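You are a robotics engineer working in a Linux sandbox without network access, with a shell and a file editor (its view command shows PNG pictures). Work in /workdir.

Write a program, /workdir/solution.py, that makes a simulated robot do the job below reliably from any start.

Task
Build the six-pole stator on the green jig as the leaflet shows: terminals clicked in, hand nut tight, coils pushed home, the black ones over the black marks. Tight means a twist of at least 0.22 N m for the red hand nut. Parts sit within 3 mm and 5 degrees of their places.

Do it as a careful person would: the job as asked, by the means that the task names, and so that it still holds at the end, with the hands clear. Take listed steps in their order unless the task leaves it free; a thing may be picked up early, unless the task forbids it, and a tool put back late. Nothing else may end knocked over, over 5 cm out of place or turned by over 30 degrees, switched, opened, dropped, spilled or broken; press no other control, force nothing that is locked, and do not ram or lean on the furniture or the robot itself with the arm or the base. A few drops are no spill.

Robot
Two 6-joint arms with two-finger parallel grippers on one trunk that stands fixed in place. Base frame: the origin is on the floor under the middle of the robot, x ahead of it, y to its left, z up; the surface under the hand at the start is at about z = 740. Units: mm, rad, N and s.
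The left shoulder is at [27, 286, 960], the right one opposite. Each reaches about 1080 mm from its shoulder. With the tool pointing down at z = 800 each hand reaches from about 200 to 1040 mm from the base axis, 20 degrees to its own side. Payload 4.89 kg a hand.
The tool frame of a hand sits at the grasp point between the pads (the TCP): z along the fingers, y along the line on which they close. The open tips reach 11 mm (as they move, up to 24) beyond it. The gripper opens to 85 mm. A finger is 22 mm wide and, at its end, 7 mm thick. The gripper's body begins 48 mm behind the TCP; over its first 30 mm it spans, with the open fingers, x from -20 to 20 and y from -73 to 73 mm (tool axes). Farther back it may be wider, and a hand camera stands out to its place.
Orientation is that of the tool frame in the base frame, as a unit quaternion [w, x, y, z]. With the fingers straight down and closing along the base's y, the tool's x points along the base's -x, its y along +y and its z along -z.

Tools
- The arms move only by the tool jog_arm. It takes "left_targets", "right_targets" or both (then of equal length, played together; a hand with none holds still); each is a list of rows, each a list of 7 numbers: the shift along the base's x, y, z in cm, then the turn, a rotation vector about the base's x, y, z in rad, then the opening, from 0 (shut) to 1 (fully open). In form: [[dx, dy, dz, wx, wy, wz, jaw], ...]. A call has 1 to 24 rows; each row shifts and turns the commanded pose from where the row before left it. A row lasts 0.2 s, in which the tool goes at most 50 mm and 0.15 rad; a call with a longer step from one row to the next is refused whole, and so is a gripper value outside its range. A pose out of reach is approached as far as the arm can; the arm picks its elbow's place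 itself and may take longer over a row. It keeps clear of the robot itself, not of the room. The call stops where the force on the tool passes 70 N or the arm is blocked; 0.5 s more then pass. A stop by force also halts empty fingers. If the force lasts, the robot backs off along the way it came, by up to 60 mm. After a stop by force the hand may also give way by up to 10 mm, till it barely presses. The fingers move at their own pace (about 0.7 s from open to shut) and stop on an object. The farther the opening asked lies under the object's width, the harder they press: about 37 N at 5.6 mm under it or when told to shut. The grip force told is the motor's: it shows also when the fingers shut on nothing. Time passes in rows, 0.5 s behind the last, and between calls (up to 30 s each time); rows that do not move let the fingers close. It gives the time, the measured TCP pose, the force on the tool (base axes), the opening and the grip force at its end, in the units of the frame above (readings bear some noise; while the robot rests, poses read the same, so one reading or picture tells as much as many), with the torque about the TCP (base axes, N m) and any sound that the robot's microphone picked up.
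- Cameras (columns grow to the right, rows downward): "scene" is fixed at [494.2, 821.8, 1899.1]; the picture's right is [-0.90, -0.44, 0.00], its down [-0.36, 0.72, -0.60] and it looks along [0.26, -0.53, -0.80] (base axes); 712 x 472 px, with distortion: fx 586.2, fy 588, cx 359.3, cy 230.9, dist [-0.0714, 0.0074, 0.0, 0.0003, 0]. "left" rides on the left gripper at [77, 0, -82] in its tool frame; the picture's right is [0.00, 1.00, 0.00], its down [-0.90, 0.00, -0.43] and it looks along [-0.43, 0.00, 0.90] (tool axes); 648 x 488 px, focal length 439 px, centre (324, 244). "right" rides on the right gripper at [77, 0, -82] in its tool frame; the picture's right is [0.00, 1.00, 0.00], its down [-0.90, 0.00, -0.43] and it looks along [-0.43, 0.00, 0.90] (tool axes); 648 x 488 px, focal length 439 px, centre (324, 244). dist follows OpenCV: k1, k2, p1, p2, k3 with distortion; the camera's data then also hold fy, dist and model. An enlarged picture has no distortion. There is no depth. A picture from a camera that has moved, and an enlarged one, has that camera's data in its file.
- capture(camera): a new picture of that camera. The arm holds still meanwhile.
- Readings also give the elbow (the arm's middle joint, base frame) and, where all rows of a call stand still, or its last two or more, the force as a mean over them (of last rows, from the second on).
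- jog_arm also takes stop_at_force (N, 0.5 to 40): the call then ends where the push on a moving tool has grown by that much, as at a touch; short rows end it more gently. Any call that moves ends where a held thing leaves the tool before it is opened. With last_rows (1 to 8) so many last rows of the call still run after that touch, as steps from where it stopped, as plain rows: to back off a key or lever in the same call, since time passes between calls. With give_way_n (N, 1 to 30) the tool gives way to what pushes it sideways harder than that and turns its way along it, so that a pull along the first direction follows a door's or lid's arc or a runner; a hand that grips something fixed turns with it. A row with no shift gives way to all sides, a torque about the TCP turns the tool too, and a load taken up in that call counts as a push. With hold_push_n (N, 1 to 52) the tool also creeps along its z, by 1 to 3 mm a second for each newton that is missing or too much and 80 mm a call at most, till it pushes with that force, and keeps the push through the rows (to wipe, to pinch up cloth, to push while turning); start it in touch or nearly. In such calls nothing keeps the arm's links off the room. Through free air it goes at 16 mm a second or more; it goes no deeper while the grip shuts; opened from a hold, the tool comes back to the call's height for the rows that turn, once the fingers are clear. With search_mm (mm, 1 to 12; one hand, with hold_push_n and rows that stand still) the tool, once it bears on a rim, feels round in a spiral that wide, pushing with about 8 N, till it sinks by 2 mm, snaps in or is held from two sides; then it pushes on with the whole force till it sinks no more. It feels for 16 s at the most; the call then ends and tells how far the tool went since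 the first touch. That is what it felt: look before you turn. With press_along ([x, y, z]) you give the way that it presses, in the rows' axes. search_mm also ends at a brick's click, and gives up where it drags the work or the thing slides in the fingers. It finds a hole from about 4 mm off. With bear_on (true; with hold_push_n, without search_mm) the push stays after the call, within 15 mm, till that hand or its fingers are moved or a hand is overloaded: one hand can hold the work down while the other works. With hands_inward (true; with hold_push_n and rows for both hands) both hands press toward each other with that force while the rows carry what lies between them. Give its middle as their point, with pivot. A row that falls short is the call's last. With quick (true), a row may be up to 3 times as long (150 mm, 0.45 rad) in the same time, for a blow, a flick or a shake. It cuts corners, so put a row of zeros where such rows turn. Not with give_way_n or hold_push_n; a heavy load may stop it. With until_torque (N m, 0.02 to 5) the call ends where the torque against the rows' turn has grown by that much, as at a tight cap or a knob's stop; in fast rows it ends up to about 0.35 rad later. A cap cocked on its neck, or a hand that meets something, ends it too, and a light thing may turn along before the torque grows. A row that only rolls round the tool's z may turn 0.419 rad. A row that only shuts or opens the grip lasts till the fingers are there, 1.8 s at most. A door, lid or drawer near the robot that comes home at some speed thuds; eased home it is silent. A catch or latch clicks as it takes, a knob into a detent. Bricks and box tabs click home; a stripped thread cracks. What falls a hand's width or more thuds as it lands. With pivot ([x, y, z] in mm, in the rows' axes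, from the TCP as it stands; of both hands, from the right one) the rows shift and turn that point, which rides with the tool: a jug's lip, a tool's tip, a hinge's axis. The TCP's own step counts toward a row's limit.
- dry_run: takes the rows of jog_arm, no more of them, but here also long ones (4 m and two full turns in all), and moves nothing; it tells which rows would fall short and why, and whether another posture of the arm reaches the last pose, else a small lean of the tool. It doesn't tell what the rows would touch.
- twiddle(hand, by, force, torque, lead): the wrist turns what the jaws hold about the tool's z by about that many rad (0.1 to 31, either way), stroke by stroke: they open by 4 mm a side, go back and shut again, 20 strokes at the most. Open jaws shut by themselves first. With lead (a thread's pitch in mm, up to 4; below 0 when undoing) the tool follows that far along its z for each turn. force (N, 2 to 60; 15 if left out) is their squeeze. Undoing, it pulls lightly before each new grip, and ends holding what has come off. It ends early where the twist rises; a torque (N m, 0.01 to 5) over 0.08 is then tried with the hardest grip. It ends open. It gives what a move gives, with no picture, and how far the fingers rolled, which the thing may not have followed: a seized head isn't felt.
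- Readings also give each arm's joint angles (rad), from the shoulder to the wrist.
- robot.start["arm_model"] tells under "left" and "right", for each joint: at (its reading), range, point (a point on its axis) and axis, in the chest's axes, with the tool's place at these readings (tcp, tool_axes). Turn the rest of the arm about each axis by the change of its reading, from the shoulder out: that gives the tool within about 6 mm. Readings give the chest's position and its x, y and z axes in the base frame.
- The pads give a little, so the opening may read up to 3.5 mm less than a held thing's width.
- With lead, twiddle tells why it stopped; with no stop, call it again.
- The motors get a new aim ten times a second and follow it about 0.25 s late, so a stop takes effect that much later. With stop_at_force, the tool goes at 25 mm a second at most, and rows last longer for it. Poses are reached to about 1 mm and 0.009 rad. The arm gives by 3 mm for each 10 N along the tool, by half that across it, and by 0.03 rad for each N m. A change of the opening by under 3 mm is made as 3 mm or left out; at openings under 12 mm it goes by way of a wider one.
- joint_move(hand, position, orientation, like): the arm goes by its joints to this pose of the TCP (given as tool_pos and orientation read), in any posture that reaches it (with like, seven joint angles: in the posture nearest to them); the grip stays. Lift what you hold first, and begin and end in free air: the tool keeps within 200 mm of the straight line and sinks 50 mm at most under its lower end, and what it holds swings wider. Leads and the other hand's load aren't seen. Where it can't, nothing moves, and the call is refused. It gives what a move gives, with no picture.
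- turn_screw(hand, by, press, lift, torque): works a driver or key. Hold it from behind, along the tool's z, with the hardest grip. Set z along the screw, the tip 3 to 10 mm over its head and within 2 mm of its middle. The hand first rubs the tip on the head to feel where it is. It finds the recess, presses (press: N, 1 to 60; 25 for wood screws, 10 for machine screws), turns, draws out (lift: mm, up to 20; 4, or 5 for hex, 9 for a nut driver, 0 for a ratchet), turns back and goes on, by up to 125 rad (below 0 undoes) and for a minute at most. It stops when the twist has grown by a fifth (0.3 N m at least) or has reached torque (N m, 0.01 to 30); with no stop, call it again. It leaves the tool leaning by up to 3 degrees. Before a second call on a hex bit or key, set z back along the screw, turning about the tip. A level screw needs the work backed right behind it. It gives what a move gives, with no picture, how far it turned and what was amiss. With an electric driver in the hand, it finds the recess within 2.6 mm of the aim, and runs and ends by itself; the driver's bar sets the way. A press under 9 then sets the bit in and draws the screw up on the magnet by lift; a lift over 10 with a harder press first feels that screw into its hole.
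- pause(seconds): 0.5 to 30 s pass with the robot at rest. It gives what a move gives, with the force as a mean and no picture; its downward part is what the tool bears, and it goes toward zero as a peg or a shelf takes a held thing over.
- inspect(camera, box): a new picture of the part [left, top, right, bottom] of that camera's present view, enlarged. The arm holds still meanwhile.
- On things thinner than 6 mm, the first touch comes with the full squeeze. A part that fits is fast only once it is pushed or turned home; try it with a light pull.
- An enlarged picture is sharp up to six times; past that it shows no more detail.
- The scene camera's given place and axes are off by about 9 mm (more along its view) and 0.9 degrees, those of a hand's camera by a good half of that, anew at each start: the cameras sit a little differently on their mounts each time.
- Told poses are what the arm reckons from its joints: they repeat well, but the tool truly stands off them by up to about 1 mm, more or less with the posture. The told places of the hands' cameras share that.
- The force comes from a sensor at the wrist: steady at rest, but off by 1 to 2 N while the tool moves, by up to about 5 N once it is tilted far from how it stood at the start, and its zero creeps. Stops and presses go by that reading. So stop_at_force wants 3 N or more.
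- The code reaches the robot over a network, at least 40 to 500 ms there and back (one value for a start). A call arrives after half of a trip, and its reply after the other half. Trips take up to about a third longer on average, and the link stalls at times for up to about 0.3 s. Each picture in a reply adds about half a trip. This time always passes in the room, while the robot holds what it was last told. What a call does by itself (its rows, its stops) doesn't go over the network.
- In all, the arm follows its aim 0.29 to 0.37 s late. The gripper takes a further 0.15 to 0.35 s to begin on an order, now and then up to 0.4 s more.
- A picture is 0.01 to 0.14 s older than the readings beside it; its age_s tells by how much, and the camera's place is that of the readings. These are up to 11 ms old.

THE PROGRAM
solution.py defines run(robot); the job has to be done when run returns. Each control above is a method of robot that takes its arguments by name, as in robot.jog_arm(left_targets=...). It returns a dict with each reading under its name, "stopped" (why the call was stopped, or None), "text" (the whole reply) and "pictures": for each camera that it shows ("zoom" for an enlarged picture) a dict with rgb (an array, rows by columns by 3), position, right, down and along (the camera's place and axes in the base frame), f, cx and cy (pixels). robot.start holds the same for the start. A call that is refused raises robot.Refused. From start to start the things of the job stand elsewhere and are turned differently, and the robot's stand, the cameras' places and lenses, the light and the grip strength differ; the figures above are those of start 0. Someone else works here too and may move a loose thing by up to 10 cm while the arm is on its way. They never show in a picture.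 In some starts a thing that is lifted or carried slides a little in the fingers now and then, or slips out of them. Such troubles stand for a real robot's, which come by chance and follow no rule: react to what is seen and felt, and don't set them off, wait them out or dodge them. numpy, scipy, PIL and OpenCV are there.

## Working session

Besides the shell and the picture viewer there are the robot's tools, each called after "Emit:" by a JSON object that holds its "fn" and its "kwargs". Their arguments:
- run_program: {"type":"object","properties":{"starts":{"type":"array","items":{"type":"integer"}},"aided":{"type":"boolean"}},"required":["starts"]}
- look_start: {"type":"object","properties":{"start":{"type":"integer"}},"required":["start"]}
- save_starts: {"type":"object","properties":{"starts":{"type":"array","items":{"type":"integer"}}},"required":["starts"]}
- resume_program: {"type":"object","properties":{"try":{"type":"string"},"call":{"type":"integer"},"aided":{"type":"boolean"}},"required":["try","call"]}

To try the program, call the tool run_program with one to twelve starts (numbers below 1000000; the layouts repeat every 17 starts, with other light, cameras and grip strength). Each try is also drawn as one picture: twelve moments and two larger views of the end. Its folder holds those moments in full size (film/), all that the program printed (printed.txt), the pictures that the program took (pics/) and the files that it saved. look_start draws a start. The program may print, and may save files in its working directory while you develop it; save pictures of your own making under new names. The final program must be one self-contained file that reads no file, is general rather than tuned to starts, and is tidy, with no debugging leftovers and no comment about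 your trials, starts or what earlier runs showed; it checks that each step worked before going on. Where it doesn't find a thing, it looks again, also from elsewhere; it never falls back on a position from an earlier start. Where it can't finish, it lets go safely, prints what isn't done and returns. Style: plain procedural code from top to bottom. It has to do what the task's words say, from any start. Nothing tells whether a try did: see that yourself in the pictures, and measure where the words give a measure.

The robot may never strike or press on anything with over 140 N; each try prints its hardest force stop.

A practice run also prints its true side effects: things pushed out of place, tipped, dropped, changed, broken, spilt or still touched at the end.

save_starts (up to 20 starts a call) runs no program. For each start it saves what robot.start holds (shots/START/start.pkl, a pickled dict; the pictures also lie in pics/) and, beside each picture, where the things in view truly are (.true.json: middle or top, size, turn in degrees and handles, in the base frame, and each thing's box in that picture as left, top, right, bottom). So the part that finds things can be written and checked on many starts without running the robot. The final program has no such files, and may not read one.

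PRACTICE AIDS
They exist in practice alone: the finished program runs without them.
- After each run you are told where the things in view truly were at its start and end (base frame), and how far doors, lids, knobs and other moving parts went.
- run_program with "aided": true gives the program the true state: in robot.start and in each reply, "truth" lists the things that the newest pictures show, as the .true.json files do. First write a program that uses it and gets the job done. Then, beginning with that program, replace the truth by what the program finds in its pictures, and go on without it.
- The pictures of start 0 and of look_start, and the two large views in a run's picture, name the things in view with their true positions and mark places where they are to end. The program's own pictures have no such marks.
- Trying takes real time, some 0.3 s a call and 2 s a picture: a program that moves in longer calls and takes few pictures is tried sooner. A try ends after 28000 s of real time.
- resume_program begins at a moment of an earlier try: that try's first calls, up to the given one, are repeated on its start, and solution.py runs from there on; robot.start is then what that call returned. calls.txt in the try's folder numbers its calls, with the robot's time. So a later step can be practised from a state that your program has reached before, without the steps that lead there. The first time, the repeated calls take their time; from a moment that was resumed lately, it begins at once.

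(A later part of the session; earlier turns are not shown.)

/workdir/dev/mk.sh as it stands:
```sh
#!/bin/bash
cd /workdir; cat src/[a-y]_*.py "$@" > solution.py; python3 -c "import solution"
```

```bash
cd /workdir && cat dev/dbg.py && ls runs | tail -50 && cat dev/sum.py
```

```text
# ---- development logging (not part of the final program) ----
import pickle as _pk, time as _tm, sys as _sys, os as _os
from PIL import Image as _Im
np.set_printoptions(precision=2,suppress=True,linewidth=200)
_D=dict(depth=0,n=0,calls=0,log=None,last=None)
def _p(*a):
    if _D['log'] is None: _D['log']=open('trace.txt','w')
    print(' '*_D['depth']+' '.join(str(x) for x in a),file=_D['log'],flush=True)
def _ps(T):
    J=cell['jig'] if cell.get('jig') is not None else np.eye(4)
    return f"{T[:3,3].round(2)} r{(turn_of(T[:3,:3])/DEG).round(1)}"
def _s(x):
    if isinstance(x,np.ndarray) and x.shape==(4,4): return _ps(x)
    if isinstance(x,np.ndarray) and x.size>6: return 'arr'
    if isinstance(x,dict) and 'grip' in x:
        T=x['T']@x['grip']['G']; G=x['grip']['G']
        return f"<{x.get('hand')} w{x['grip']['width']} o{x.get('opening')} c{x.get('cost',0):.1f} tilt{math.degrees(math.acos(min(1,-T[2,2]))):.0f} tool{T[:3,3].round()} G{G[:3,3].round(1)}>"
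    if isinstance(x,dict) and 'seat' in x: return f"<step {x['kind']} {x['seat'][:3,3].round()}>"
    if isinstance(x,dict) and 'kind' in x: return f"<{x['kind']} {middle_of(x).round(1)} up{x['T'][2,:3].round(2)} s{x.get('share',0):.2f} rise{x.get('rise',0):.2f}>"
    if isinstance(x,dict) and 'rgb' in x: return f"view{x.get('id')}"
    if isinstance(x,(tuple,list)): return '('+', '.join(_s(y) for y in x[:4])+')'
    if isinstance(x,dict): return '{}'
    if isinstance(x,float): return f'{x:.2f}'
    return str(x)
def _trace(name,args=True):
    f=globals().get(name)
    if f is None: return
    def g(*a,**k):
        _p(f"> {name}",*([_s(x) for x in a] if args else []),f"t={cell['reply'].get('time_s')} call={_D['calls']}"); _D['depth']+=1; t=_tm.process_time()
        try: r=f(*a,**k)
        finally: _D['depth']-=1
        _p(f"< {name}",_s(r),f"cpu{_tm.process_time()-t:.0f}"); return r
    globals()[name]=g
for _n in _os.environ.get('TR','locate_jig survey examine pick_up true_grip set_down hand_over line_up slide_in seated_gap screw_on twist press_home finish search do_step stray_on_work nudge undo_step square_stack').split(): _trace(_n)
for _n in 'best_move best_handover best_shift best_nudge'.split(): _trace(_n,False)
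_look=look
def look(*a,**k):
    v=_look(*a,**k); v['id']=_D['n']; _D['n']+=1; v['call']=_D['calls']; return v
_fit=fit
def fit(views,shape,start,spread,*a,**k):
    T,share=_fit(views,shape,start,spread,*a,**k)
    who=_sys._getframe(1).f_code.co_qualname.split('.')[0]
    if who in('triangulated','pick_up','held_pose','hand_over','seat_in','seated_gap','keyed') or who.startswith('see_'):
        name=[n for n,s in SHAPES.items() if s is shape]; name=name[0] if name else 'jig' if shape is JIG else 'shape'
        if who!='keyed' and not(who=='triangulated' and len(views)==1):
            _p(f"fit[{who}] {name} v{views[-1].get('id')} share {share:.2f} moved {(T-start)[:3,3].round(2)} {(turn_of(T[:3,:3]@start[:3,:3].T)/DEG).round(1)}")
        cover=k.get('cover',a[1] if len(a)>1 else ())
        for v in views:
            best=v.setdefault('marks',{})
            if share>best.get(name,(-1,))[0]:
                best[name]=(share,project(v,place(T,visible_edges(v,shape,T,cover)[0]))[0])
                im=np.ascontiguousarray(v['rgb']).copy()
                for i,(sh,px) in enumerate(best.values()):
                    for u,w in px: cv2.circle(im,(int(u*16),int(w*16)),10,[(255,0,255),(0,255,255),(0,255,0)][i%3],-1,cv2.LINE_AA,4)
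                cv2.putText(im,f"v{v.get('id')} {who} "+' '.join(f'{n} {b[0]:.2f}' for n,b in best.items()),(4,16),0,.55,(255,255,0),2)
                _os.makedirs('ov',exist_ok=True); _Im.fromarray(im).save(f"ov/{v.get('id'):03d}.jpg",quality=85)
    return T,share
_run=run
def run(robot):
    for name in('jog_arm','twiddle','capture','inspect','pause','joint_move'):
        def w(f=getattr(robot,name),name=name,**k):
            r=f(**k); _D['calls']+=1
            if name in('capture','inspect'): return r
            h='left' if 'left_targets' in k or k.get('hand')=='left' else 'right'
            extra=[l for l in r['text'].split('\n') if not l.startswith(('time_s','left_','right_','chest','left joints','right joints'))]
            opts={a:b for a,b in k.items() if 'targets' not in a}
            if opts or extra or r['stopped'] or (name=='jog_arm' and len(k[h+'_targets'])==1):
                _p(f"#{_D['calls']} {name} {h} {opts} pos{r[h+'_tool_pos']} F{r[h+'_contact_force']} M{r[h+'_wrist_torque']} open {r[h+'_opening']} g{r[h+'_gripper_force']} stop={r['stopped']}",' | '.join(extra))
            return r
        setattr(robot,name,w)
    _do=globals()['do_step']
    def do_step(step):
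        _os.makedirs('st',exist_ok=True)
        strip=lambda L:[{k:v for k,v in p.items() if k!='seen'} for p in L]
        _pk.dump(dict(arms=arms,table=cell['table'],jig=cell['jig'],parts=strip(cell['parts']),built=strip(cell['built']),fix=_D.get('fix'),calls=_D['calls']),open(f"st/{len(cell['built']):02d}.pkl",'wb'))
        if not cell['built']:
            for p in cell['parts']: _p('known',_s(p))
        return _do(step)
    globals()['do_step']=do_step
    _add=globals()['add_fixture']
    def add_fixture(shape,T):
        n=[k for k in('JIG','LEAFLET','RACK','PEDESTAL','WALL') if globals()[k] is shape][0]; _D.setdefault('fix',[]).append((n,T)); _p('fixture',n,_ps(T)); _add(shape,T)
    globals()['add_fixture']=add_fixture
    if 'RESUME' in globals():
        st=_pk.loads(RESUME)
        def _set_up(robot):
            cell.update(robot=robot,reply=robot.start,parts=st['parts'],fixtures=[],built=st['built'],table=st['table'],jig=st['jig'],snapped=False,lead=None,failed=[],record=[])
            arms.update(st['arms']); _D['calls']=st['calls']
            for n,T in st['fix']: add_fixture(globals()[n],T)
            if 'pictures' not in robot.start or 'left' not in robot.start['pictures']: robot.start['pictures']={h:robot.capture(camera=h)['pictures'][h] for h in HANDS}
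            cell['reply']=robot.pause(seconds=0.5)
        _steps=steps
        globals().update(set_up=_set_up,locate_jig=lambda:True,survey=lambda:None,steps=lambda:_steps()[:globals().get('UNTIL',99)])
    _run(robot)
_strays_in=strays_in
def strays_in(pairs,kind):
    keep=lambda v:{k:v[k] for k in('rgb','f','centre','hand','tool','T','id')}
    _os.makedirs('stray',exist_ok=True)
    _pk.dump(dict(kind=kind,views=[keep(v) for v,_ in pairs],before=[keep(v) for _,v in pairs],jig=cell['jig'],table=cell['table'],built=cell['built'],parts=cell['parts'],fix=_D.get('fix'),arms=arms),open(f"stray/{pairs[0][0]['id']:03d}.pkl",'wb'))
    r=_strays_in(pairs,kind); _p('strays',pairs[0][0]['id'],[(place(T,MIDDLES[kind])-cell['jig'][:3,3]).round() for T in r]); return r
_plan=plan
def plan(part,step):
    r=_plan(part,step)
    if math.dist(middle_of(part)[:2],cell['jig'][:2,3])<120 or r[0] not in('build','shift'):
        _os.makedirs('pl',exist_ok=True); _p('! plan',_s(part),'rel',(middle_of(part)-cell['jig'][:3,3]).round(),r[0],f"pl/{_D['calls']:04d}.pkl")
        _pk.dump(dict(part=part,jig=cell['jig'],table=cell['table'],built=cell['built'],parts=[p for p in cell['parts'] if p is not part],fix=_D.get('fix'),arms=arms,failed=cell['failed']),open(f"pl/{_D['calls']:04d}.pkl",'wb'))
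    return r
_held_pose=held_pose
def held_pose(view,kind,G):
    r=_held_pose(view,kind,G); _os.makedirs('held',exist_ok=True)
    if r[1]<0.85 or view['id']%4==0:
        _pk.dump(dict(view={k:view[k] for k in('rgb','f','centre','hand','tool','T','id')},kind=kind,G=G,opening=opening_of(view['hand']),jig=cell['jig'],table=cell['table'],built=cell['built']),open(f"held/{view['id']:03d}.pkl",'wb'))
    _p(f"held v{view['id']} {kind} {r[1]:.2f} slid",(inverse(view['tool'])@r[0]@G)[:3,3].round(1),(turn_of((inverse(view['tool'])@r[0]@G)[:3,:3])/DEG).round(1))
    return r
014_start3
014_start5
014_start6
014_start7
014_start8
014_start9
015_start10
015_start11
015_start12
015_start13
015_start14
015_start15
015_start16
015_start7
015_start8
015_start9
016_start0
016_start1
016_start12
016_start2
016_start3
016_start4
016_start5
016_start6
017_start10
017_start11
017_start12
017_start13
017_start14
017_start7
017_start8
017_start9
018_start7
019_start7
020_start7
021_start11
022_start11
023_start0
023_start1
023_start15
023_start16
023_start2
023_start3
023_start4
023_start5
023_start6
024_start6
025_start15
026_start15
027_start16
import sys,re,glob
for d in sys.argv[1:]:
    L=open(d+'/trace.txt').read().split('\n'); print('==',d, open(d+'/printed.txt').read().strip()[-200:].replace('\n',' / '))
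    step=None;n=-1
    for i,l in enumerate(L):
        s=l.strip()
        if s.startswith('> do_step'): n+=1; step=f"{n}:"+s.split('<step ')[1].split(' [')[0]
        why=None
        if re.match(r'< (pick_up|hand_over|slide_in|finish|screw_on|do_step) False',s) or re.match(r'< (examine|true_grip|seated_gap|search|press_home) None',s) or s.startswith('> search') or s.startswith('> nudge') or s.startswith('< stray_on') or s.startswith('< best_nudge') or s.startswith('!'): why=s[:110]
        m=re.match(r'< seated_gap \((\S+), (\S+)\)',s)
        if m and (abs(float(m[1]))>(2 if 'rivet' in step else 1.1) or float(m[2])>0.05): why=s
        if s.startswith('#') and 'stop=' in s:
            st=s.split('stop=')[1]
            if (not st.startswith('None') and 'changed by as much' not in st and 'torque asked' not in st) or ('heard' in st and 'heard: snap' not in st) or (st.startswith('None') and len(st)>8 and 'heard: snap' not in st and 'fingers rolled' not in st):
                why=s.split(' {')[0]+' '+re.search(r'pos\[.*?\]',s)[0]+' '+re.search(r'open \S+',s)[0]+' '+re.sub(r'stopped in (row \d+) \((\w+) hand\)',r'\1 \2',st.split('; the commanded')[0])[:90]
        if why: print(f' L{i+1} [{step}]',why)
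```

```bash
cd /workdir && grep -h "'stop_at_force': 26.0" runs/01[5-7]_start*/trace.txt runs/023*/trace.txt | awk '{print}' | sed -E 's/.*pos\[([^]]*)\].*F\[([^]]*)\].* open (\S+) g(\S+) stop=(.{0,60}).*/\1 | \2 | \3 \4 \5/' | sort -t, -k3 -n | head -30; grep -h "'stop_at_force': 26.0" runs/01[5-7]_start*/trace.txt runs/023*/trace.txt | wc -l;  grep -h "'stop_at_force': 26.0" runs/01[5-7]_start*/trace.txt runs/023*/trace.txt | grep "stop=None" | cut -c1-220
```

```text
641.6, 174.6, 826.3 | 2.3, 1.1, 10.0 | 8.8 40.5 None 
698.3, 199.2, 827.2 | -0.9, -0.2, 10.8 | 8.8 25.3 None 
729.6, 216.3, 828.1 | -1.4, 1.8, 10.9 | 8.8 25.1 None 
729.1, 217.1, 828.3 | 0.2, 3.4, 11.2 | 8.8 25.2 None 
731.1, 179.6, 828.5 | -2.0, 0.2, 11.4 | 8.8 24.8 None 
697.4, 200.5, 828.8 | -1.3, -1.2, 11.3 | 8.8 24.6 None 
731.3, 179.2, 829.2 | -1.1, 1.0, 11.1 | 8.8 24.7 None 
698.8, 150.3, 829.4 | -1.2, -2.2, 15.8 | 8.9 24.6 None heard: snap
747.1, 98.9, 829.4 | -0.9, -0.7, 13.3 | 9.0 22.1 None 
829.7, 218.0, 829.6 | -4.3, 1.3, 15.5 | 8.8 28.8 None heard: snap
678.5, 66.3, 829.7 | -1.2, 1.7, 15.6 | 8.8 31.9 None heard: snap
695.3, 50.3, 829.7 | 0.8, 0.0, 13.4 | 8.8 34.9 None heard: snap
729.1, 67.4, 829.7 | -3.1, 2.6, 13.9 | 8.8 35.2 None heard: snap
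780.0, 118.3, 829.7 | 0.8, 1.1, 12.6 | 8.9 21.4 None 
780.5, 118.8, 829.7 | 0.6, 0.7, 12.2 | 8.9 21.8 None 
648.0, 49.5, 829.8 | -3.1, 0.9, 17.7 | 8.8 31.4 None heard: snap | stops so far: 1, the hardest at 70 N
746.5, 100.3, 829.8 | 0.3, 1.2, 12.1 | 8.9 21.7 None 
780.2, 83.2, 829.8 | -0.4, 0.4, 11.5 | 8.9 21.7 None 
796.2, 199.7, 829.8 | -0.1, 0.7, 13.6 | 8.8 28.8 None heard: snap
647.8, 49.7, 829.9 | -0.5, 3.3, 17.0 | 8.8 31.8 None heard: snap
679.7, 67.7, 829.9 | -4.1, 2.7, 17.5 | 8.8 32.1 None heard: snap
679.7, 68.7, 829.9 | -3.2, 2.4, 18.0 | 8.8 31.6 None heard: snap | stops so far: 1, the hardest at 70 N
780.2, 117.5, 829.9 | -1.0, 1.2, 13.0 | 9.0 22.1 None 
797.7, 99.7, 829.9 | -0.5, 1.7, 14.7 | 8.8 36.7 None heard: snap
830.2, 182.1, 829.9 | -0.2, -0.1, 14.2 | 8.8 29.1 None heard: snap
697.2, 50.3, 830.0 | -3.1, 1.8, 17.7 | 8.8 44.4 None heard: snap
728.7, 31.8, 830.0 | -2.6, -1.0, 14.1 | 8.8 34.6 None heard: snap
731.4, 132.1, 830.0 | 3.5, -2.9, 13.8 | 8.9 24.8 None 
747.1, -0.3, 830.0 | -1.8, 2.1, 13.9 | 8.7 43.4 None heard: snap
646.7, 0.6, 830.1 | 0.1, 2.9, 15.5 | 8.8 25.8 None heard: snap
95
  #305 jog_arm left {'stop_at_force': 26.0} pos[829.8, 131.9, 832.1] F[-3.7, 0.4, 15.9] M[0.1, 0.06, 0.02] open 8.8 g28.9 stop=None heard: snap
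  #343 jog_arm left {'stop_at_force': 26.0} pos[830.3, 168.3, 831.2] F[-3.3, 1.0, 16.4] M[0.13, 0.11, -0.02] open 8.8 g28.0 stop=None heard: snap
  #397 jog_arm left {'stop_at_force': 26.0} pos[797.8, 149.6, 831.1] F[-1.5, -0.9, 15.2] M[0.2, 0.02, -0.01] open 8.8 g28.7 stop=None heard: snap
  #258 jog_arm right {'stop_at_force': 26.0} pos[731.3, 179.2, 829.2] F[-1.1, 1.0, 11.1] M[-0.07, -0.01, 0.02] open 8.8 g24.7 stop=None 
  #303 jog_arm left {'stop_at_force': 26.0} pos[729.6, 216.3, 828.1] F[-1.4, 1.8, 10.9] M[-0.04, 0.11, 0.0] open 8.8 g25.1 stop=None 
  #346 jog_arm left {'stop_at_force': 26.0} pos[697.4, 200.5, 828.8] F[-1.3, -1.2, 11.3] M[-0.06, 0.01, 0.0] open 8.8 g24.6 stop=None 
  #259 jog_arm left {'stop_at_force': 26.0} pos[680.1, 31.3, 830.6] F[-2.4, -1.1, 17.0] M[0.05, 0.16, 0.03] open 8.8 g31.5 stop=None heard: snap
  #299 jog_arm left {'stop_at_force': 26.0} pos[679.7, 67.7, 831.3] F[-3.7, 2.8, 17.7] M[0.09, 0.17, 0.01] open 8.8 g31.6 stop=None heard: snap
  #339 jog_arm left {'stop_at_force': 26.0} pos[647.0, 49.9, 830.3] F[0.3, 1.2, 15.0] M[0.09, 0.08, 0.02] open 8.8 g31.9 stop=None heard: snap
  #264 jog_arm left {'stop_at_force': 26.0} pos[679.5, 31.4, 830.5] F[-2.1, 0.1, 16.4] M[-0.06, 0.1, 0.03] open 8.8 g31.7 stop=None heard: snap
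  #302 jog_arm left {'stop_at_force': 26.0} pos[679.7, 67.7, 829.9] F[-4.1, 2.7, 17.5] M[-0.03, 0.0, 0.06] open 8.8 g32.1 stop=None heard: snap
  #355 jog_arm left {'stop_at_force': 26.0} pos[647.8, 49.7, 829.9] F[-0.5, 3.3, 17.0] M[0.04, 0.11, 0.04] open 8.8 g31.8 stop=None heard: snap
  #274 jog_arm left {'stop_at_force': 26.0} pos[779.9, 131.5, 831.1] F[-3.7, 0.6, 15.8] M[0.09, 0.1, 0.01] open 8.8 g27.9 stop=None heard: snap
  #314 jog_arm left {'stop_at_force': 26.0} pos[779.4, 167.7, 831.0] F[-5.1, 1.3, 18.0] M[0.1, 0.16, -0.01] open 8.8 g27.5 stop=None heard: snap
  #354 jog_arm left {'stop_at_force': 26.0} pos[747.0, 149.4, 830.5] F[-0.3, 0.1, 15.4] M[0.0, 0.05, 0.01] open 8.8 g27.4 stop=None heard: snap
  #259 jog_arm left {'stop_at_force': 26.0} pos[679.9, 31.3, 830.6] F[-4.0, 3.1, 18.3] M[-0.02, 0.1, 0.03] open 8.7 g36.7 stop=None heard: snap
  #297 jog_arm left {'stop_at_force': 26.0} pos[679.8, 67.9, 831.5] F[-2.5, 4.7, 17.4] M[-0.11, 0.09, 0.01] open 8.7 g37.1 stop=None heard: snap
  #337 jog_arm left {'stop_at_force': 26.0} pos[646.1, 50.2, 831.7] F[-1.7, 0.9, 16.7] M[-0.15, -0.01, 0.01] open 8.7 g36.5 stop=None heard: snap
  #272 jog_arm left {'stop_at_force': 26.0} pos[830.2, 182.1, 829.9] F[-0.2, -0.1, 14.2] M[-0.02, 0.01, 0.01] open 8.8 g29.1 stop=None heard: snap
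  #327 jog_arm left {'stop_at_force': 26.0} pos[829.4, 218.5, 830.2] F[-2.9, 1.2, 15.1] M[0.06, 0.08, 0.0] open 8.8 g28.9 stop=None heard: snap
  #392 jog_arm left {'stop_at_force': 26.0} pos[796.8, 199.5, 830.8] F[-2.7, 1.0, 16.9] M[-0.03, 0.02, -0.01] open 8.8 g28.6 stop=None heard: snap
  #268 jog_arm right {'stop_at_force': 26.0} pos[780.2, 83.2, 829.8] F[-0.4, 0.4, 11.5] M[-0.12, -0.03, -0.03] open 8.9 g21.7 stop=None 
  #333 jog_arm left {'stop_at_force': 26.0} pos[780.5, 118.8, 829.7] F[0.6, 0.7, 12.2] M[-0.11, -0.03, 0.02] open 8.9 g21.8 stop=None 
  #380 jog_arm left {'stop_at_force': 26.0} pos[746.5, 100.3, 829.8] F[0.3, 1.2, 12.1] M[-0.12, -0.06, 0.02] open 8.9 g21.7 stop=None 
  #258 jog_arm left {'stop_at_force': 26.0} pos[630.1, 132.0, 831.7] F[-4.7, 1.9, 20.8] M[0.05, 0.06, 0.03] open 8.8 g40.5 stop=None heard: snap
  #296 jog_arm left {'stop_at_force': 26.0} pos[630.3, 168.2, 830.4] F[-4.8, 1.9, 17.8] M[0.01, 0.02, 0.01] open 8.8 g40.7 stop=None heard: snap
  #338 jog_arm left {'stop_at_force': 26.0} pos[596.6, 150.1, 830.6] F[-3.6, 1.3, 19.0] M[0.05, 0.03, 0.02] open 8.8 g40.4 stop=None heard: snap
  #288 jog_arm left {'stop_at_force': 26.0} pos[829.2, 81.9, 831.4] F[-2.0, 1.1, 13.4] M[-0.08, 0.07, 0.01] open 8.8 g36.9 stop=None heard: snap
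  #328 jog_arm left {'stop_at_force': 26.0} pos[828.1, 117.0, 831.0] F[-3.6, 2.0, 15.6] M[0.01, 0.13, 0.02] open 8.8 g36.9 stop=None heard: snap
  #384 jog_arm left {'stop_at_force': 26.0} pos[797.7, 99.7, 829.9] F[-0.5, 1.7, 14.7] M[0.03, 0.09, 0.04] open 8.8 g36.7 stop=None heard: snap
  #293 jog_arm left {'stop_at_force': 26.0} pos[679.7, -19.0, 831.1] F[-1.0, 0.3, 15.0] M[-0.09, 0.04, 0.04] open 8.8 g29.1 stop=None heard: snap
  #333 jog_arm left {'stop_at_force': 26.0} pos[680.0, 17.0, 830.9] F[-3.6, 3.3, 15.3] M[0.09, 0.09, 0.04] open 8.8 g28.9 stop=None heard: snap
  #374 jog_arm left {'stop_at_force': 26.0} pos[646.9, -0.3, 832.0] F[-0.4, 0.4, 15.7] M[-0.08, 0.05, -0.01] open 8.8 g29.2 stop=None heard: snap
  #283 jog_arm left {'stop_at_force': 26.0} pos[780.2, 80.6, 830.6] F[-2.5, -0.2, 14.1] M[-0.02, -0.07, 0.01] open 9.0 g21.9 stop=None 
  #327 jog_arm left {'stop_at_force': 26.0} pos[779.2, 116.6, 832.2] F[-5.1, 1.6, 18.1] M[0.0, -0.03, 0.0] open 9.0 g21.7 stop=None 
  #273 jog_arm left {'stop_at_force': 26.0} pos[728.7, 31.8, 830.0] F[-2.6, -1.0, 14.1] M[0.03, -0.06, 0.0] open 8.8 g34.6 stop=None heard: snap
  #312 jog_arm right {'stop_at_force': 26.0} pos[728.6, 67.7, 830.9] F[-2.9, -2.6, 15.2] M[0.05, 0.09, 0.01] open 8.8 g34.8 stop=None heard: snap
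  #370 jog_arm left {'stop_at_force': 26.0} pos[695.3, 50.3, 829.7] F[0.8, 0.0, 13.4] M[0.1, -0.06, 0.0] open 8.8 g34.9 stop=None heard: snap
  #260 jog_arm left {'stop_at_force': 26.0} pos[678.8, -18.5, 831.1] F[-0.4, -0.9, 14.7] M[0.08, -0.02, 0.02] open 8.8 g26.1 stop=None heard: snap
  #302 jog_arm left {'stop_at_force': 26.0} pos[679.6, 17.1, 830.4] F[-1.2, 3.4, 14.9] M[0.04, 0.04, 0.01] open 8.8 g25.9 stop=None heard: snap
  #344 jog_arm left {'stop_at_force': 26.0} pos[646.9, 0.3, 831.2] F[-3.0, -0.4, 15.1] M[0.1, 0.1, 0.02] open 8.8 g25.8 stop=None heard: snap
  #277 jog_arm left {'stop_at_force': 26.0} pos[730.0, 32.2, 831.3] F[-2.5, 0.9, 15.1] M[0.06, 0.09, -0.01] open 8.8 g44.4 stop=None heard: snap
  #333 jog_arm left {'stop_at_force': 26.0} pos[729.0, 68.2, 832.3] F[-3.9, 2.4, 16.0] M[0.01, 0.13, 0.03] open 8.8 g44.8 stop=None heard: snap
  #375 jog_arm left {'stop_at_force': 26.0} pos[695.6, 50.8, 831.4] F[0.0, 2.5, 15.1] M[0.03, 0.22, 0.02] open 8.8 g44.5 stop=None heard: snap
  #274 jog_arm left {'stop_at_force': 26.0} pos[730.3, 132.5, 831.3] F[-1.3, 0.8, 16.5] M[0.2, 0.12, 0.01] open 8.9 g25.4 stop=None heard: snap
  #312 jog_arm left {'stop_at_force': 26.0} pos[729.7, 168.7, 830.7] F[-3.5, 1.2, 15.9] M[0.24, 0.08, 0.02] open 8.9 g24.7 stop=None heard: snap
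  #351 jog_arm left {'stop_at_force': 26.0} pos[698.8, 150.3, 829.4] F[-1.2, -2.2, 15.8] M[0.18, 0.09, 0.01] open 8.9 g24.6 stop=None heard: snap
  #279 jog_arm left {'stop_at_force': 26.0} pos[779.1, -17.5, 830.8] F[-2.3, 0.2, 16.1] M[-0.06, -0.01, -0.04] open 8.7 g44.1 stop=None heard: snap
  #357 jog_arm left {'stop_at_force': 26.0} pos[778.5, 17.1, 831.2] F[-4.3, 3.6, 16.7] M[-0.22, 0.04, -0.02] open 8.7 g43.3 stop=None heard: snap
  #410 jog_arm left {'stop_at_force': 26.0} pos[747.1, -0.3, 830.0] F[-1.8, 2.1, 13.9] M[-0.2, -0.03, -0.01] open 8.7 g43.4 stop=None heard: snap
  #445 jog_arm left {'stop_at_force': 26.0} pos[829.3, 132.0, 832.2] F[-3.7, 0.5, 16.3] M[0.14, 0.14, 0.0] open 8.8 g28.9 stop=None heard: snap
  #547 jog_arm left {'stop_at_force': 26.0} pos[829.2, 167.9, 831.2] F[-2.4, 0.5, 15.4] M[0.21, 0.15, -0.01] open 8.8 g28.4 stop=None heard: snap
  #601 jog_arm left {'stop_at_force': 26.0} pos[797.1, 150.2, 831.0] F[-0.2, -1.0, 16.6] M[0.17, 0.1, -0.02] open 8.8 g28.7 stop=None heard: snap
  #274 jog_arm right {'stop_at_force': 26.0} pos[731.1, 179.6, 828.5] F[-2.0, 0.2, 11.4] M[-0.19, 0.0, 0.01] open 8.8 g24.8 stop=None 
  #344 jog_arm left {'stop_at_force': 26.0} pos[729.1, 217.1, 828.3] F[0.2, 3.4, 11.2] M[-0.04, 0.04, -0.02] open 8.8 g25.2 stop=None 
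  #389 jog_arm left {'stop_at_force': 26.0} pos[698.3, 199.2, 827.2] F[-0.9, -0.2, 10.8] M[-0.19, 0.0, 0.0] open 8.8 g25.3 stop=None 
  #374 jog_arm right {'stop_at_force': 26.0} pos[779.7, 82.9, 831.0] F[-2.5, -1.9, 14.5] M[-0.15, -0.05, 0.02] open 9.0 g21.9 stop=None 
  #418 jog_arm left {'stop_at_force': 26.0} pos[780.2, 117.5, 829.9] F[-1.0, 1.2, 13.0] M[0.0, -0.11, 0.01] open 9.0 g22.1 stop=None 
  #462 jog_arm left {'stop_at_force': 26.0} pos[747.1, 98.9, 829.4] F[-0.9, -0.7, 13.3] M[0.02, -0.11, 0.01] open 9.0 g22.1 stop=None 
  #337 jog_arm left {'stop_at_force': 26.0} pos[679.8, 31.2, 830.2] F[-3.5, 2.4, 18.0] M[0.1, 0.21, 0.02] open 8.8 g31.5 stop=None heard: snap
  #379 jog_arm left {'stop_at_force': 26.0} pos[678.5, 66.3, 829.7] F[-1.2, 1.7, 15.6] M[0.09, 0.08, 0.03] open 8.8 g31.9 stop=None heard: snap
  #419 jog_arm left {'stop_at_force': 26.0} pos[646.9, 49.4, 830.6] F[-0.2, 1.9, 16.2] M[0.08, 0.07, 0.02] open 8.8 g31.7 stop=None heard: snap
  #658 jog_arm left {'stop_at_force': 26.0} pos[679.6, 32.7, 830.4] F[-2.0, 1.5, 15.4] M[-0.06, 0.08, 0.01] open 8.8 g31.9 stop=None heard: snap | stops so far: 1, the hardest at 70 N
  #711 jog_arm left {'stop_at_force': 26.0} pos[679.7, 68.7, 829.9] F[-3.2, 2.4, 18.0] M[0.02, 0.08, 0.03] open 8.8 g31.6 stop=None heard: snap | stops so far: 1, the hardest at 70 N
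  #780 jog_arm left {'stop_at_force': 26.0} pos[648.0, 49.5, 829.8] F[-3.1, 0.9, 17.7] M[-0.14, 0.04, 0.02] open 8.8 g31.4 stop=None heard: snap | stops so far: 1, the hardest at 70 N
  #315 jog_arm left {'stop_at_force': 26.0} pos[830.1, 181.9, 830.6] F[-3.5, 0.2, 15.5] M[0.01, 0.11, 0.01] open 8.8 g29.0 stop=None heard: snap
  #353 jog_arm left {'stop_at_force': 26.0} pos[829.7, 218.0, 829.6] F[-4.3, 1.3, 15.5] M[0.04, 0.06, 0.01] open 8.8 g28.8 stop=None heard: snap
  #409 jog_arm left {'stop_at_force': 26.0} pos[796.2, 199.7, 829.8] F[-0.1, 0.7, 13.6] M[0.0, -0.1, 0.0] open 8.8 g28.8 stop=None heard: snap
  #280 jog_arm right {'stop_at_force': 26.0} pos[779.7, 83.3, 830.1] F[-0.8, -3.1, 11.2] M[-0.17, 0.05, -0.05] open 8.9 g22.1 stop=None 
  #343 jog_arm left {'stop_at_force': 26.0} pos[780.0, 118.3, 829.7] F[0.8, 1.1, 12.6] M[-0.04, 0.0, 0.02] open 8.9 g21.4 stop=None 
  #404 jog_arm left {'stop_at_force': 26.0} pos[747.4, 100.4, 830.6] F[0.3, 1.4, 12.8] M[-0.07, -0.04, 0.04] open 8.9 g21.9 stop=None 
  #314 jog_arm left {'stop_at_force': 26.0} pos[628.4, 131.4, 831.4] F[-2.9, 0.6, 16.6] M[0.09, 0.07, 0.01] open 8.8 g41.3 stop=None heard: snap
  #357 jog_arm left {'stop_at_force': 26.0} pos[641.6, 174.6, 826.3] F[2.3, 1.1, 10.0] M[0.1, 0.19, -0.08] open 8.8 g40.5 stop=None 
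  #425 jog_arm left {'stop_at_force': 26.0} pos[629.0, 167.2, 830.9] F[-0.8, 2.2, 16.8] M[-0.05, -0.03, 0.01] open 8.8 g40.5 stop=None heard: snap
  #370 jog_arm left {'stop_at_force': 26.0} pos[828.6, 81.7, 831.1] F[-2.4, 0.9, 12.5] M[0.0, 0.11, 0.03] open 8.8 g36.8 stop=None heard: snap
  #471 jog_arm left {'stop_at_force': 26.0} pos[829.0, 116.9, 830.8] F[-3.7, 2.0, 14.9] M[0.02, 0.1, 0.04] open 8.8 g36.6 stop=None heard: snap
  #592 jog_arm left {'stop_at_force': 26.0} pos[798.0, 99.8, 830.4] F[-2.0, 2.0, 15.5] M[0.09, 0.1, 0.04] open 8.8 g36.4 stop=None heard: snap
  #478 jog_arm left {'stop_at_force': 26.0} pos[679.6, -19.1, 831.6] F[-1.2, 0.7, 15.5] M[-0.08, 0.1, -0.01] open 8.8 g28.5 stop=None heard: snap
  #518 jog_arm left {'stop_at_force': 26.0} pos[679.7, 16.2, 831.7] F[-3.5, 3.6, 16.0] M[0.03, 0.1, 0.01] open 8.8 g28.7 stop=None heard: snap
  #333 jog_arm left {'stop_at_force': 26.0} pos[680.3, 31.1, 830.6] F[-1.6, 0.0, 15.5] M[-0.06, 0.02, 0.0] open 8.7 g36.4 stop=None heard: snap
  #371 jog_arm left {'stop_at_force': 26.0} pos[681.0, 67.8, 833.5] F[1.6, 3.9, 20.0] M[0.13, 0.01, -0.01] open 8.7 g36.6 stop=None 
  #439 jog_arm left {'stop_at_force': 26.0} pos[680.1, 67.8, 830.8] F[-1.6, 3.6, 16.6] M[0.06, 0.13, 0.0] open 8.7 g36.6 stop=None heard: snap
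  #414 jog_arm left {'stop_at_force': 26.0} pos[728.8, 32.2, 830.1] F[-4.2, 1.4, 15.2] M[0.04, 0.03, -0.01] open 8.8 g35.2 stop=None heard: snap
  #487 jog_arm left {'stop_at_force': 26.0} pos[729.1, 67.4, 829.7] F[-3.1, 2.6, 13.9] M[0.04, 0.02, -0.01] open 8.8 g35.2 stop=None heard: snap
  #543 jog_arm left {'stop_at_force': 26.0} pos[695.0, 49.9, 830.4] F[-0.7, 0.8, 15.5] M[0.01, -0.07, 0.02] open 8.8 g35.0 stop=None heard: snap
  #435 jog_arm left {'stop_at_force': 26.0} pos[679.1, -18.6, 830.9] F[-2.7, 0.1, 15.7] M[0.1, 0.15, 0.02] open 8.8 g26.6 stop=None heard: snap
  #539 jog_arm left {'stop_at_force': 26.0} pos[679.3, 16.7, 831.1] F[0.5, 3.9, 13.9] M[0.03, 0.11, 0.01] open 8.8 g25.8 stop=None heard: snap
  #581 jog_arm left {'stop_at_force': 26.0} pos[646.7, 0.6, 830.1] F[0.1, 2.9, 15.5] M[0.03, 0.14, -0.01] open 8.8 g25.8 stop=None heard: snap
  #650 jog_arm left {'stop_at_force': 26.0} pos[730.2, 31.3, 830.7] F[-2.5, 1.1, 15.4] M[0.05, 0.1, 0.02] open 8.8 g44.9 stop=None heard: snap
  #740 jog_arm left {'stop_at_force': 26.0} pos[730.5, 67.4, 831.7] F[-4.5, 3.0, 17.6] M[0.05, 0.05, 0.01] open 8.8 g44.4 stop=None heard: snap
  #779 jog_arm left {'stop_at_force': 26.0} pos[697.2, 50.3, 830.0] F[-3.1, 1.8, 17.7] M[0.07, 0.22, 0.02] open 8.8 g44.4 stop=None heard: snap
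  #259 jog_arm left {'stop_at_force': 26.0} pos[731.4, 132.1, 830.0] F[3.5, -2.9, 13.8] M[0.07, -0.05, 0.01] open 8.9 g24.8 stop=None 
  #310 jog_arm left {'stop_at_force': 26.0} pos[729.8, 132.1, 830.4] F[-3.1, -2.3, 16.8] M[0.11, 0.16, 0.02] open 8.9 g24.4 stop=None heard: snap
  #366 jog_arm left {'stop_at_force': 26.0} pos[728.8, 167.8, 830.3] F[-2.1, 1.2, 16.9] M[0.23, 0.11, 0.05] open 8.9 g24.8 stop=None heard: snap
  #471 jog_arm left {'stop_at_force': 26.0} pos[697.0, 150.0, 830.8] F[-0.7, 0.9, 14.5] M[0.11, 0.11, 0.03] open 8.9 g25.0 stop=None heard: snap
```

```bash
cd /workdir && f=$(grep -l "641.6, 174.6, 826.3" runs/*/trace.txt); echo $f; n=$(grep -n "641.6, 174.6, 826.3" $f | cut -d: -f1); sed -n "$((n-8)),$((n+8))p" $f | cut -c1-200; for r in 015_start10 015_start11 015_start12 015_start13; do grep -B2 "'stop_at_force': 26.0" runs/$r/trace.txt | grep -E "line_up|26.0" | cut -c1-130; done | head -24
```

```text
runs/017_start9/trace.txt
   fit[held_pose] terminal v137 share 0.86 moved [-0.28 -0.13 -0.02] [ 0.1 -0.1  0. ]
   fit[held_pose] terminal v137 share 0.88 moved [-0.1  -0.04  0.5 ] [ 0.2 -0.3  0. ]
   fit[held_pose] terminal v137 share 0.87 moved [ 0.02  0.03 -0.01] [ 0.1 -0.1  0. ]
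   fit[held_pose] terminal v137 share 0.89 moved [ 0.02  0.03 -0.83] [ 0.2 -0.2  0. ]
   fit[held_pose] terminal v137 share 0.88 moved [ 0.17  0.11 -0.6 ] [0. 0. 0.]
   held v137 terminal 0.88 slid [0. 0. 0.] [ 0.  -0.1 -0. ]
   fit[seat_in] plate v137 share 0.93 moved [-0.36  0.14  0.79] [-0.   0.  -0.8]
  < line_up [640.2  174.55 831.78] r[  35.7 -137.2   12.5] cpu2
  #357 jog_arm left {'stop_at_force': 26.0} pos[641.6, 174.6, 826.3] F[2.3, 1.1, 10.0] M[0.1, 0.19, -0.08] open 8.8 g40.5 stop=None 
 < slide_in True cpu2
 #358 jog_arm left {} pos[641.6, 174.6, 826.4] F[0.6, -0.9, 0.5] M[0.11, 0.04, -0.03] open 21.7 g0.0 stop=None 
 > finish <step terminal [-18.  11.  15.]> left False t=902.4 call=359
  > seated_gap left <step terminal [-18.  11.  15.]> t=902.4 call=359
   fit[seat_in] plate v138 share 0.95 moved [-0.15  0.22  0.61] [-0.  -0.  -0.8]
   fit[seated_gap] terminal v138 share 0.27 moved [ 0.04 -0.04 -0.17] [0.1 0.3 0. ]
   fit[seated_gap] terminal v138 share 0.38 moved [0.12 0.13 0.14] [-0.6  0.4 -0. ]
   fit[seated_gap] terminal v138 share 0.33 moved [0.1  0.09 0.19] [-0.5  0.5  0. ]
  < line_up [829.78 130.27 833.51] r[ 46.1 172.   -0.6] cpu0
  #305 jog_arm left {'stop_at_force': 26.0} pos[829.8, 131.9, 832.1] F[-3.7, 0.4, 15.9] M[0.1, 0.06, 0.02] open 8.8 g28.9 stop=Non
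  < line_up [829.86 166.47 832.95] r[-45.7 173.    0.7] cpu0
  #343 jog_arm left {'stop_at_force': 26.0} pos[830.3, 168.3, 831.2] F[-3.3, 1.0, 16.4] M[0.13, 0.11, -0.02] open 8.8 g28.0 stop=N
  < line_up [797.16 148.12 832.9 ] r[ 23.2 178.2   0.6] cpu0
  #397 jog_arm left {'stop_at_force': 26.0} pos[797.8, 149.6, 831.1] F[-1.5, -0.9, 15.2] M[0.2, 0.02, -0.01] open 8.8 g28.7 stop=N
  < line_up [730.08 178.05 831.68] r[-125.8  126.6    2. ] cpu0
  #258 jog_arm right {'stop_at_force': 26.0} pos[731.3, 179.2, 829.2] F[-1.1, 1.0, 11.1] M[-0.07, -0.01, 0.02] open 8.8 g24.7 stop
  < line_up [728.28 216.11 832.63] r[-46.1 171.9   0.6] cpu0
  #303 jog_arm left {'stop_at_force': 26.0} pos[729.6, 216.3, 828.1] F[-1.4, 1.8, 10.9] M[-0.04, 0.11, 0.0] open 8.8 g25.1 stop=No
  < line_up [695.67 199.93 832.36] r[ 24.6 176.1  -0.3] cpu0
  #346 jog_arm left {'stop_at_force': 26.0} pos[697.4, 200.5, 828.8] F[-1.3, -1.2, 11.3] M[-0.06, 0.01, 0.0] open 8.8 g24.6 stop=N
  < line_up [679.17  32.87 832.71] r[ 46.6 173.    0.3] cpu0
  #259 jog_arm left {'stop_at_force': 26.0} pos[680.1, 31.3, 830.6] F[-2.4, -1.1, 17.0] M[0.05, 0.16, 0.03] open 8.8 g31.5 stop=No
  < line_up [678.5   68.88 832.8 ] r[-45.3 172.    0.6] cpu0
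  #299 jog_arm left {'stop_at_force': 26.0} pos[679.7, 67.7, 831.3] F[-3.7, 2.8, 17.7] M[0.09, 0.17, 0.01] open 8.8 g31.6 stop=Non
  < line_up [645.67  50.7  832.58] r[ 22.4 176.8   0.3] cpu0
  #339 jog_arm left {'stop_at_force': 26.0} pos[647.0, 49.9, 830.3] F[0.3, 1.2, 15.0] M[0.09, 0.08, 0.02] open 8.8 g31.9 stop=None
```

```bash
cd /workdir && mkdir -p dev/old/v6 && cp src/*.py dev/old/v6/ && dev/mk.sh && python3 - <<'E'
import re,ast
s=open('solution.py').read()
L=s.split('\n')
for lim in (100,110,120,130,140): print(lim,sum(len(l)>lim for l in L))
t=ast.parse(s)
names=[n.name for n in t.body if isinstance(n,ast.FunctionDef)]+[x.id for n in t.body if isinstance(n,ast.Assign) for tg in n.targets for x in ast.walk(tg) if isinstance(x,ast.Name)]
print([n for n in names if len(re.findall(r'\b'+n+r'\b',s))<2])
print(len([n for n in t.body if isinstance(n,ast.FunctionDef)]),'functions', sum(1 for n in t.body if isinstance(n,ast.FunctionDef) and not ast.get_docstring(n)),'without docstring')
import importlib
for m in ('pyflakes','pycodestyle','black','pylint','flake8','ruff'):
    try: importlib.import_module(m); print('have',m)
    except Exception: pass
E
python3 --version
```

```text
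100 280
110 152
120 59
130 11
140 0
['wrap']
192 functions 69 without docstring
Python 3.13.15
```

```bash
cd /workdir && cat dev/edit2.py && awk 'length>120 {print FILENAME":"FNR": "$0}' src/*.py
```

```text
def sub(f,a,b):
    s=open(f).read(); assert s.count(a)==1,(f,a,s.count(a)); open(f,'w').write(s.replace(a,b))
src/a_geom.py:184:         axes = [np.linspace(a, b, 2 * math.ceil((b - a) / spacing) + 1)[1::2] for a, b in zip(piece["low"], piece["high"])]
src/b_parts.py:24:     return np.array([[sx * (half_width - radius) + radius * math.cos(a), sy * (half_height - radius) + radius * math.sin(a)]
src/b_parts.py:79:     screws = [dict(edges=np.zeros((0, 12)), slabs=[slab(circle(5, (x, y)), 5, 7.5)]) for x in (-20, 20) for y in (-41, 41)]
src/b_parts.py:93:     "terminal": lathe([(0.8, 0), (1.76, 1.8), (1.76, 5), (4.4, 5), (4.4, 14), (3, 14), (3, 17), (4.4, 17), (4.4, 19)], 0.4),
src/b_parts.py:149:     return [piece for frame in finger_frames(opening) for piece in moved_slabs([piece for piece, _ in FINGER], T @ frame)]
src/c_fit.py:22:     return (np.minimum(u, view["rgb"].shape[1] - 1 - u) > border) & (np.minimum(v, view["rgb"].shape[0] - 1 - v) > border)
src/c_fit.py:125:         view.update(scale=scale, maps=[cv2.GaussianBlur(strength * np.square(share * share), (0, 0), 0.6) for share in agree])
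src/c_fit.py:170:     above = dict(rgb=cv2.remap(blurred, pixels.astype(np.float32), None, cv2.INTER_LINEAR, borderMode=cv2.BORDER_REPLICATE),
src/c_fit.py:171:                  f=1e4 / grain, centre=np.full(2, span / grain), T=pose(middle + 1e4 * Z, turn(math.pi * X)), fingers=[])
src/d_arm.py:75:     count = max(1, math.ceil(gap(A, B)[0] / step), math.ceil((np.linalg.norm(swing) + abs(rolls[1] - rolls[0])) / 0.145))
src/d_arm.py:76:     return [pose(A[:3, 3] + s * (B - A)[:3, 3], turn(s * swing) @ first @ turn((rolls[0] + s * (rolls[1] - rolls[0])) * Z))
src/d_arm.py:110:         rows = [[*((B - A)[:3, 3] / 10).tolist(), *turn_of(B[:3, :3] @ A[:3, :3].T).tolist(), arm["opening"] / FULL_OPENING]
src/d_arm.py:154:     if min(room_at(P) for P in poses_between(hand, start, end, 40.0)[::2]) < min(12, room_at(start) - 1, room_at(end) - 1):
src/d_arm.py:186:         picture = cell["robot"].inspect(camera=hand, box=np.r_[middle - half, middle + half].tolist())["pictures"]["zoom"]
src/e_survey.py:51:     for x, y in ((700, 100), (780, 200), (620, 0), (780, -100), (600, 300), (600, -280), (800, 420), (800, -380), (450, 0)):
src/e_survey.py:60:                 T, share = best_of(fit([view], JIG, T, (15, 15, 15, 0.02, 0.02, 0.1), (4, 3, 2, 1.2, 0.8)) for _, T in results[:4])
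src/e_survey.py:70:     for roll, lean, swing in ((0, -0.3, 0), (-1.2, 0, 0), (-2.2, 0.3, 0), (0, 0.6, 0.5), (0, 0.6, -0.5), (1.2, 0, 0), (2.2, 0.3, 0)):
src/e_survey.py:89:         return np.concatenate([np.r_[E[:3, 3], 150 * turn_of(E[:3, :3])] / 0.2 for E in errors] + [x[:3] / 6, x[3:6] / 0.01])
src/f_find.py:32:     tops = [top_of(piece) for piece in cell["fixtures"] if outline_distance(piece, *place(piece["back"], point)[:2]) < 0]
src/f_find.py:126:         T, share = best_of(fit([view], SHAPES[kind], T, (3, 3, 0.5, 0.01, 0.01, 0.1), (SIZES[kind] / 10 + 0.5, 1.5, 1.0),
src/f_find.py:149:                 results = seek(view, SHAPES[kind], rest_poses(kind, at, 15), 0.5 * SIZES[kind] + 8, max(0.9, SIZES[kind] / 16))
src/f_find.py:185:     return depth < 450 and in_frame(view, pixel, 20 + size * view["f"] / depth) and not covered(view, view["fingers"], point, 10)
src/f_find.py:265:     most, step = {"pack": (56, 8), "plate": (60, 10), "nut": (180, 15), "rivet": (180, 15), "terminal": (180, 15)}.get(kind, (90, 15))
src/f_find.py:324:     part = min([old for old in cell["parts"] if old["kind"] == kind and math.dist(middle_of(old), point) < 30] or [part],
src/f_find.py:357:     """For each pixel, from -1 to 1, how surely it shows something else than in the earlier view; shadows count little."""
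src/f_find.py:361:     old = cv2.warpPerspective(smooth_image(earlier), cv2.getPerspectiveTransform(there, here), size, borderMode=cv2.BORDER_REPLICATE)
src/f_find.py:373:     return np.clip(pixels[..., 1], 0, rows - 1).astype(int) * columns + np.clip(pixels[..., 0], 0, columns - 1).astype(int), depth
src/f_find.py:391:     behind_fingers = hidden(view["fingers"], place(view["T"], 300 * np.c_[rays, np.ones(len(rays))]), view["T"][:3, 3], 1.5)
src/f_find.py:456:             T, share = fit(views, SHAPES[kind], T, (3, 3, 3, 0.15, 0.15, 0.15), (3.5, 2.5, 1.8, 1.2, 0.8, 0.6), work_slabs(), most=300)
src/f_find.py:461:     best = best_of(refined([T for _, T in outlines[:6]] + poses_by_edges(views, kind, place(outlines[0][1], MIDDLES[kind]))[:10]))
src/f_find.py:468:     fits = [stray_at([view for view, _ in pairs], charts, kind, middle) for middle in changed_places(charts, SIZES[kind])]
src/g_plan.py:25:     for point, side, angle in itertools.product(points, (1, -1), (10, -10, 25, -25, 40, -40, 50, -50, 58, -58, 65, -65)):
src/g_plan.py:58:               + corner_grips([6 * Z, 14 * Z], 5.0, Y, RIVET_UP, 2.0, 1.5) + corner_grips([22 * Z], 9.4, Y, RIVET_UP, 3.7, 1.5)),
src/g_plan.py:66:                  + corner_grips([7 * Z, 12 * Z, 17 * Z], 8.8, Y, X, 3.5, 1.0) + corner_grips([9.5 * Z], 19.0, Z, X, 3.5, 2.0)),
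src/g_plan.py:106:     return np.vstack([points + by for by in (0.15 * back, 0.35 * back, 0.65 * back, back, back + 20 * Z, back + 45 * Z)])
src/g_plan.py:124:                 if not taking or clearance(work_slabs(), swept(body, back), 1.0) > min(-1.0, clearance(work_slabs(), body) - 0.5):
src/g_plan.py:132:         gaps = [clearance(SHAPES[kind]["slabs"], place(grip["G"], gripper_points(grip["width"] + by)), 1.0) for by in (1, -3)]
src/g_plan.py:139:     return sum((np.linalg.norm(tools[..., :3, 3] - T[:3, 3], axis=-1) < 6) & (np.abs(tools[..., :3, 1] @ T[:3, 1]) > 0.95)
src/g_plan.py:144:     """Of these poses of a part, the one at which the hand holds it best by this grip, leaning by most degrees; or None."""
src/g_plan.py:190:                 start = suits(kind, give) and best_hold(giver, kind, give, part["T"] @ SYMMETRIES[kind], around, 25, True)
src/g_plan.py:203:     spots = [np.r_[cell["jig"][:2, 3] + (x, y), cell["table"]] for x in (-150, -180, -210) for y in range(-240, 121, 30)]
src/g_plan.py:223:     """The pose, turned thus, at which the shut fingertips, or one of the open ones, are low and just behind these points."""
src/g_plan.py:234:     leans = [(0, toward) for toward in range(0, 90, 15)] + list(itertools.product((10, 22, 35, 47, 55, 63, 69), range(0, 360, 30)))
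src/g_plan.py:240:     """Each push this way that has room and would move the part, with its cost; those that bring it into the open cost least."""
src/g_plan.py:245:     lengths = list(itertools.takewhile(lambda d: clearance(walls, points + way * (d - 2) + Z, 1.0) > touch, range(0, 45, 4)))
src/g_plan.py:262:     for push in sorted((push for way in headings(0, 15) for push in pushes(part, way, around)), key=lambda push: push["cost"]):
src/h_handle.py:99:         P, share = fit([view], SHAPES[kind], start, (2.0, 0.4, 1.5, 0.02, 0.08, 0.03), reach, work_slabs(), view["tool"][:3, :3])
src/h_handle.py:140:     """Sets down what a hand still holds: on a side on which it rests or, failing that, as it hangs in the upright hand."""
src/h_handle.py:144:             end = hold and best_hold(hand, kind, hold["grip"], set_down_poses(kind, up, free_spot(None)), surroundings(None, -3.0), 67)
src/h_handle.py:172:         T, share = best_of(fit([view], SHAPES[kind], P, (1.5, 1.5, 1.5, 0.02, 0.02, 0.02), cover=fingers) for P in guesses + [T])
src/i_build.py:22:             + [step("copper coil" if angle % 180 else "black coil", spin(angle * DEG) @ pose((38, 0, STACK_TOP / 2)), 7.0, 25.0, X)
src/i_build.py:33:     found, share = fit([view], shape, T, (1.0, 1.0, 0.5, 0.002, 0.002, 0.02 if base else 0.005), (1.6, 1.0, 0.6, 0.4, 0.3), cover)
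src/i_build.py:63:         if np.linalg.norm(np.cross(miss[:3, 3], variant[:3, :3].T @ step["way"])) < 1.2 and gap(miss, np.eye(4))[1] < 2.5 * DEG:
src/i_build.py:93:     """How far the part is short of its seat and how askew, as the hand's camera sees it; None if it doesn't show there."""
src/i_build.py:124:         take_in(cell["robot"].twiddle(hand=hand, by=31 * sense, lead=1.25 * sense, torque=NUT_TORQUE if sense > 0 else 1.0))
src/i_build.py:147:     options = [(clearance(fixed, place(T, gripper_points(opening)), 3.0) - 0.3 * abs(posture(hand, T)[1]) + (hand == "left"), hand, T)
src/i_build.py:166:     """Pushes a coil along its pole, with the fingers astride the pole, or another part down. Returns the hand or None."""
src/i_build.py:172:         opening, force = {"pack": (62.0, 10.0), "plate": (38.0, 10.0), "collar": (14.0, 10.0), "rivet": (0.0, 12.0)}.get(kind, (0.0, 30.0))
src/i_build.py:173:         stances = [spin(a * DEG) @ pose((0, 0, top + tip_reach(opening)), DOWN) for a in range(30, 390, 60 if kind == "pack" else 30)]
```

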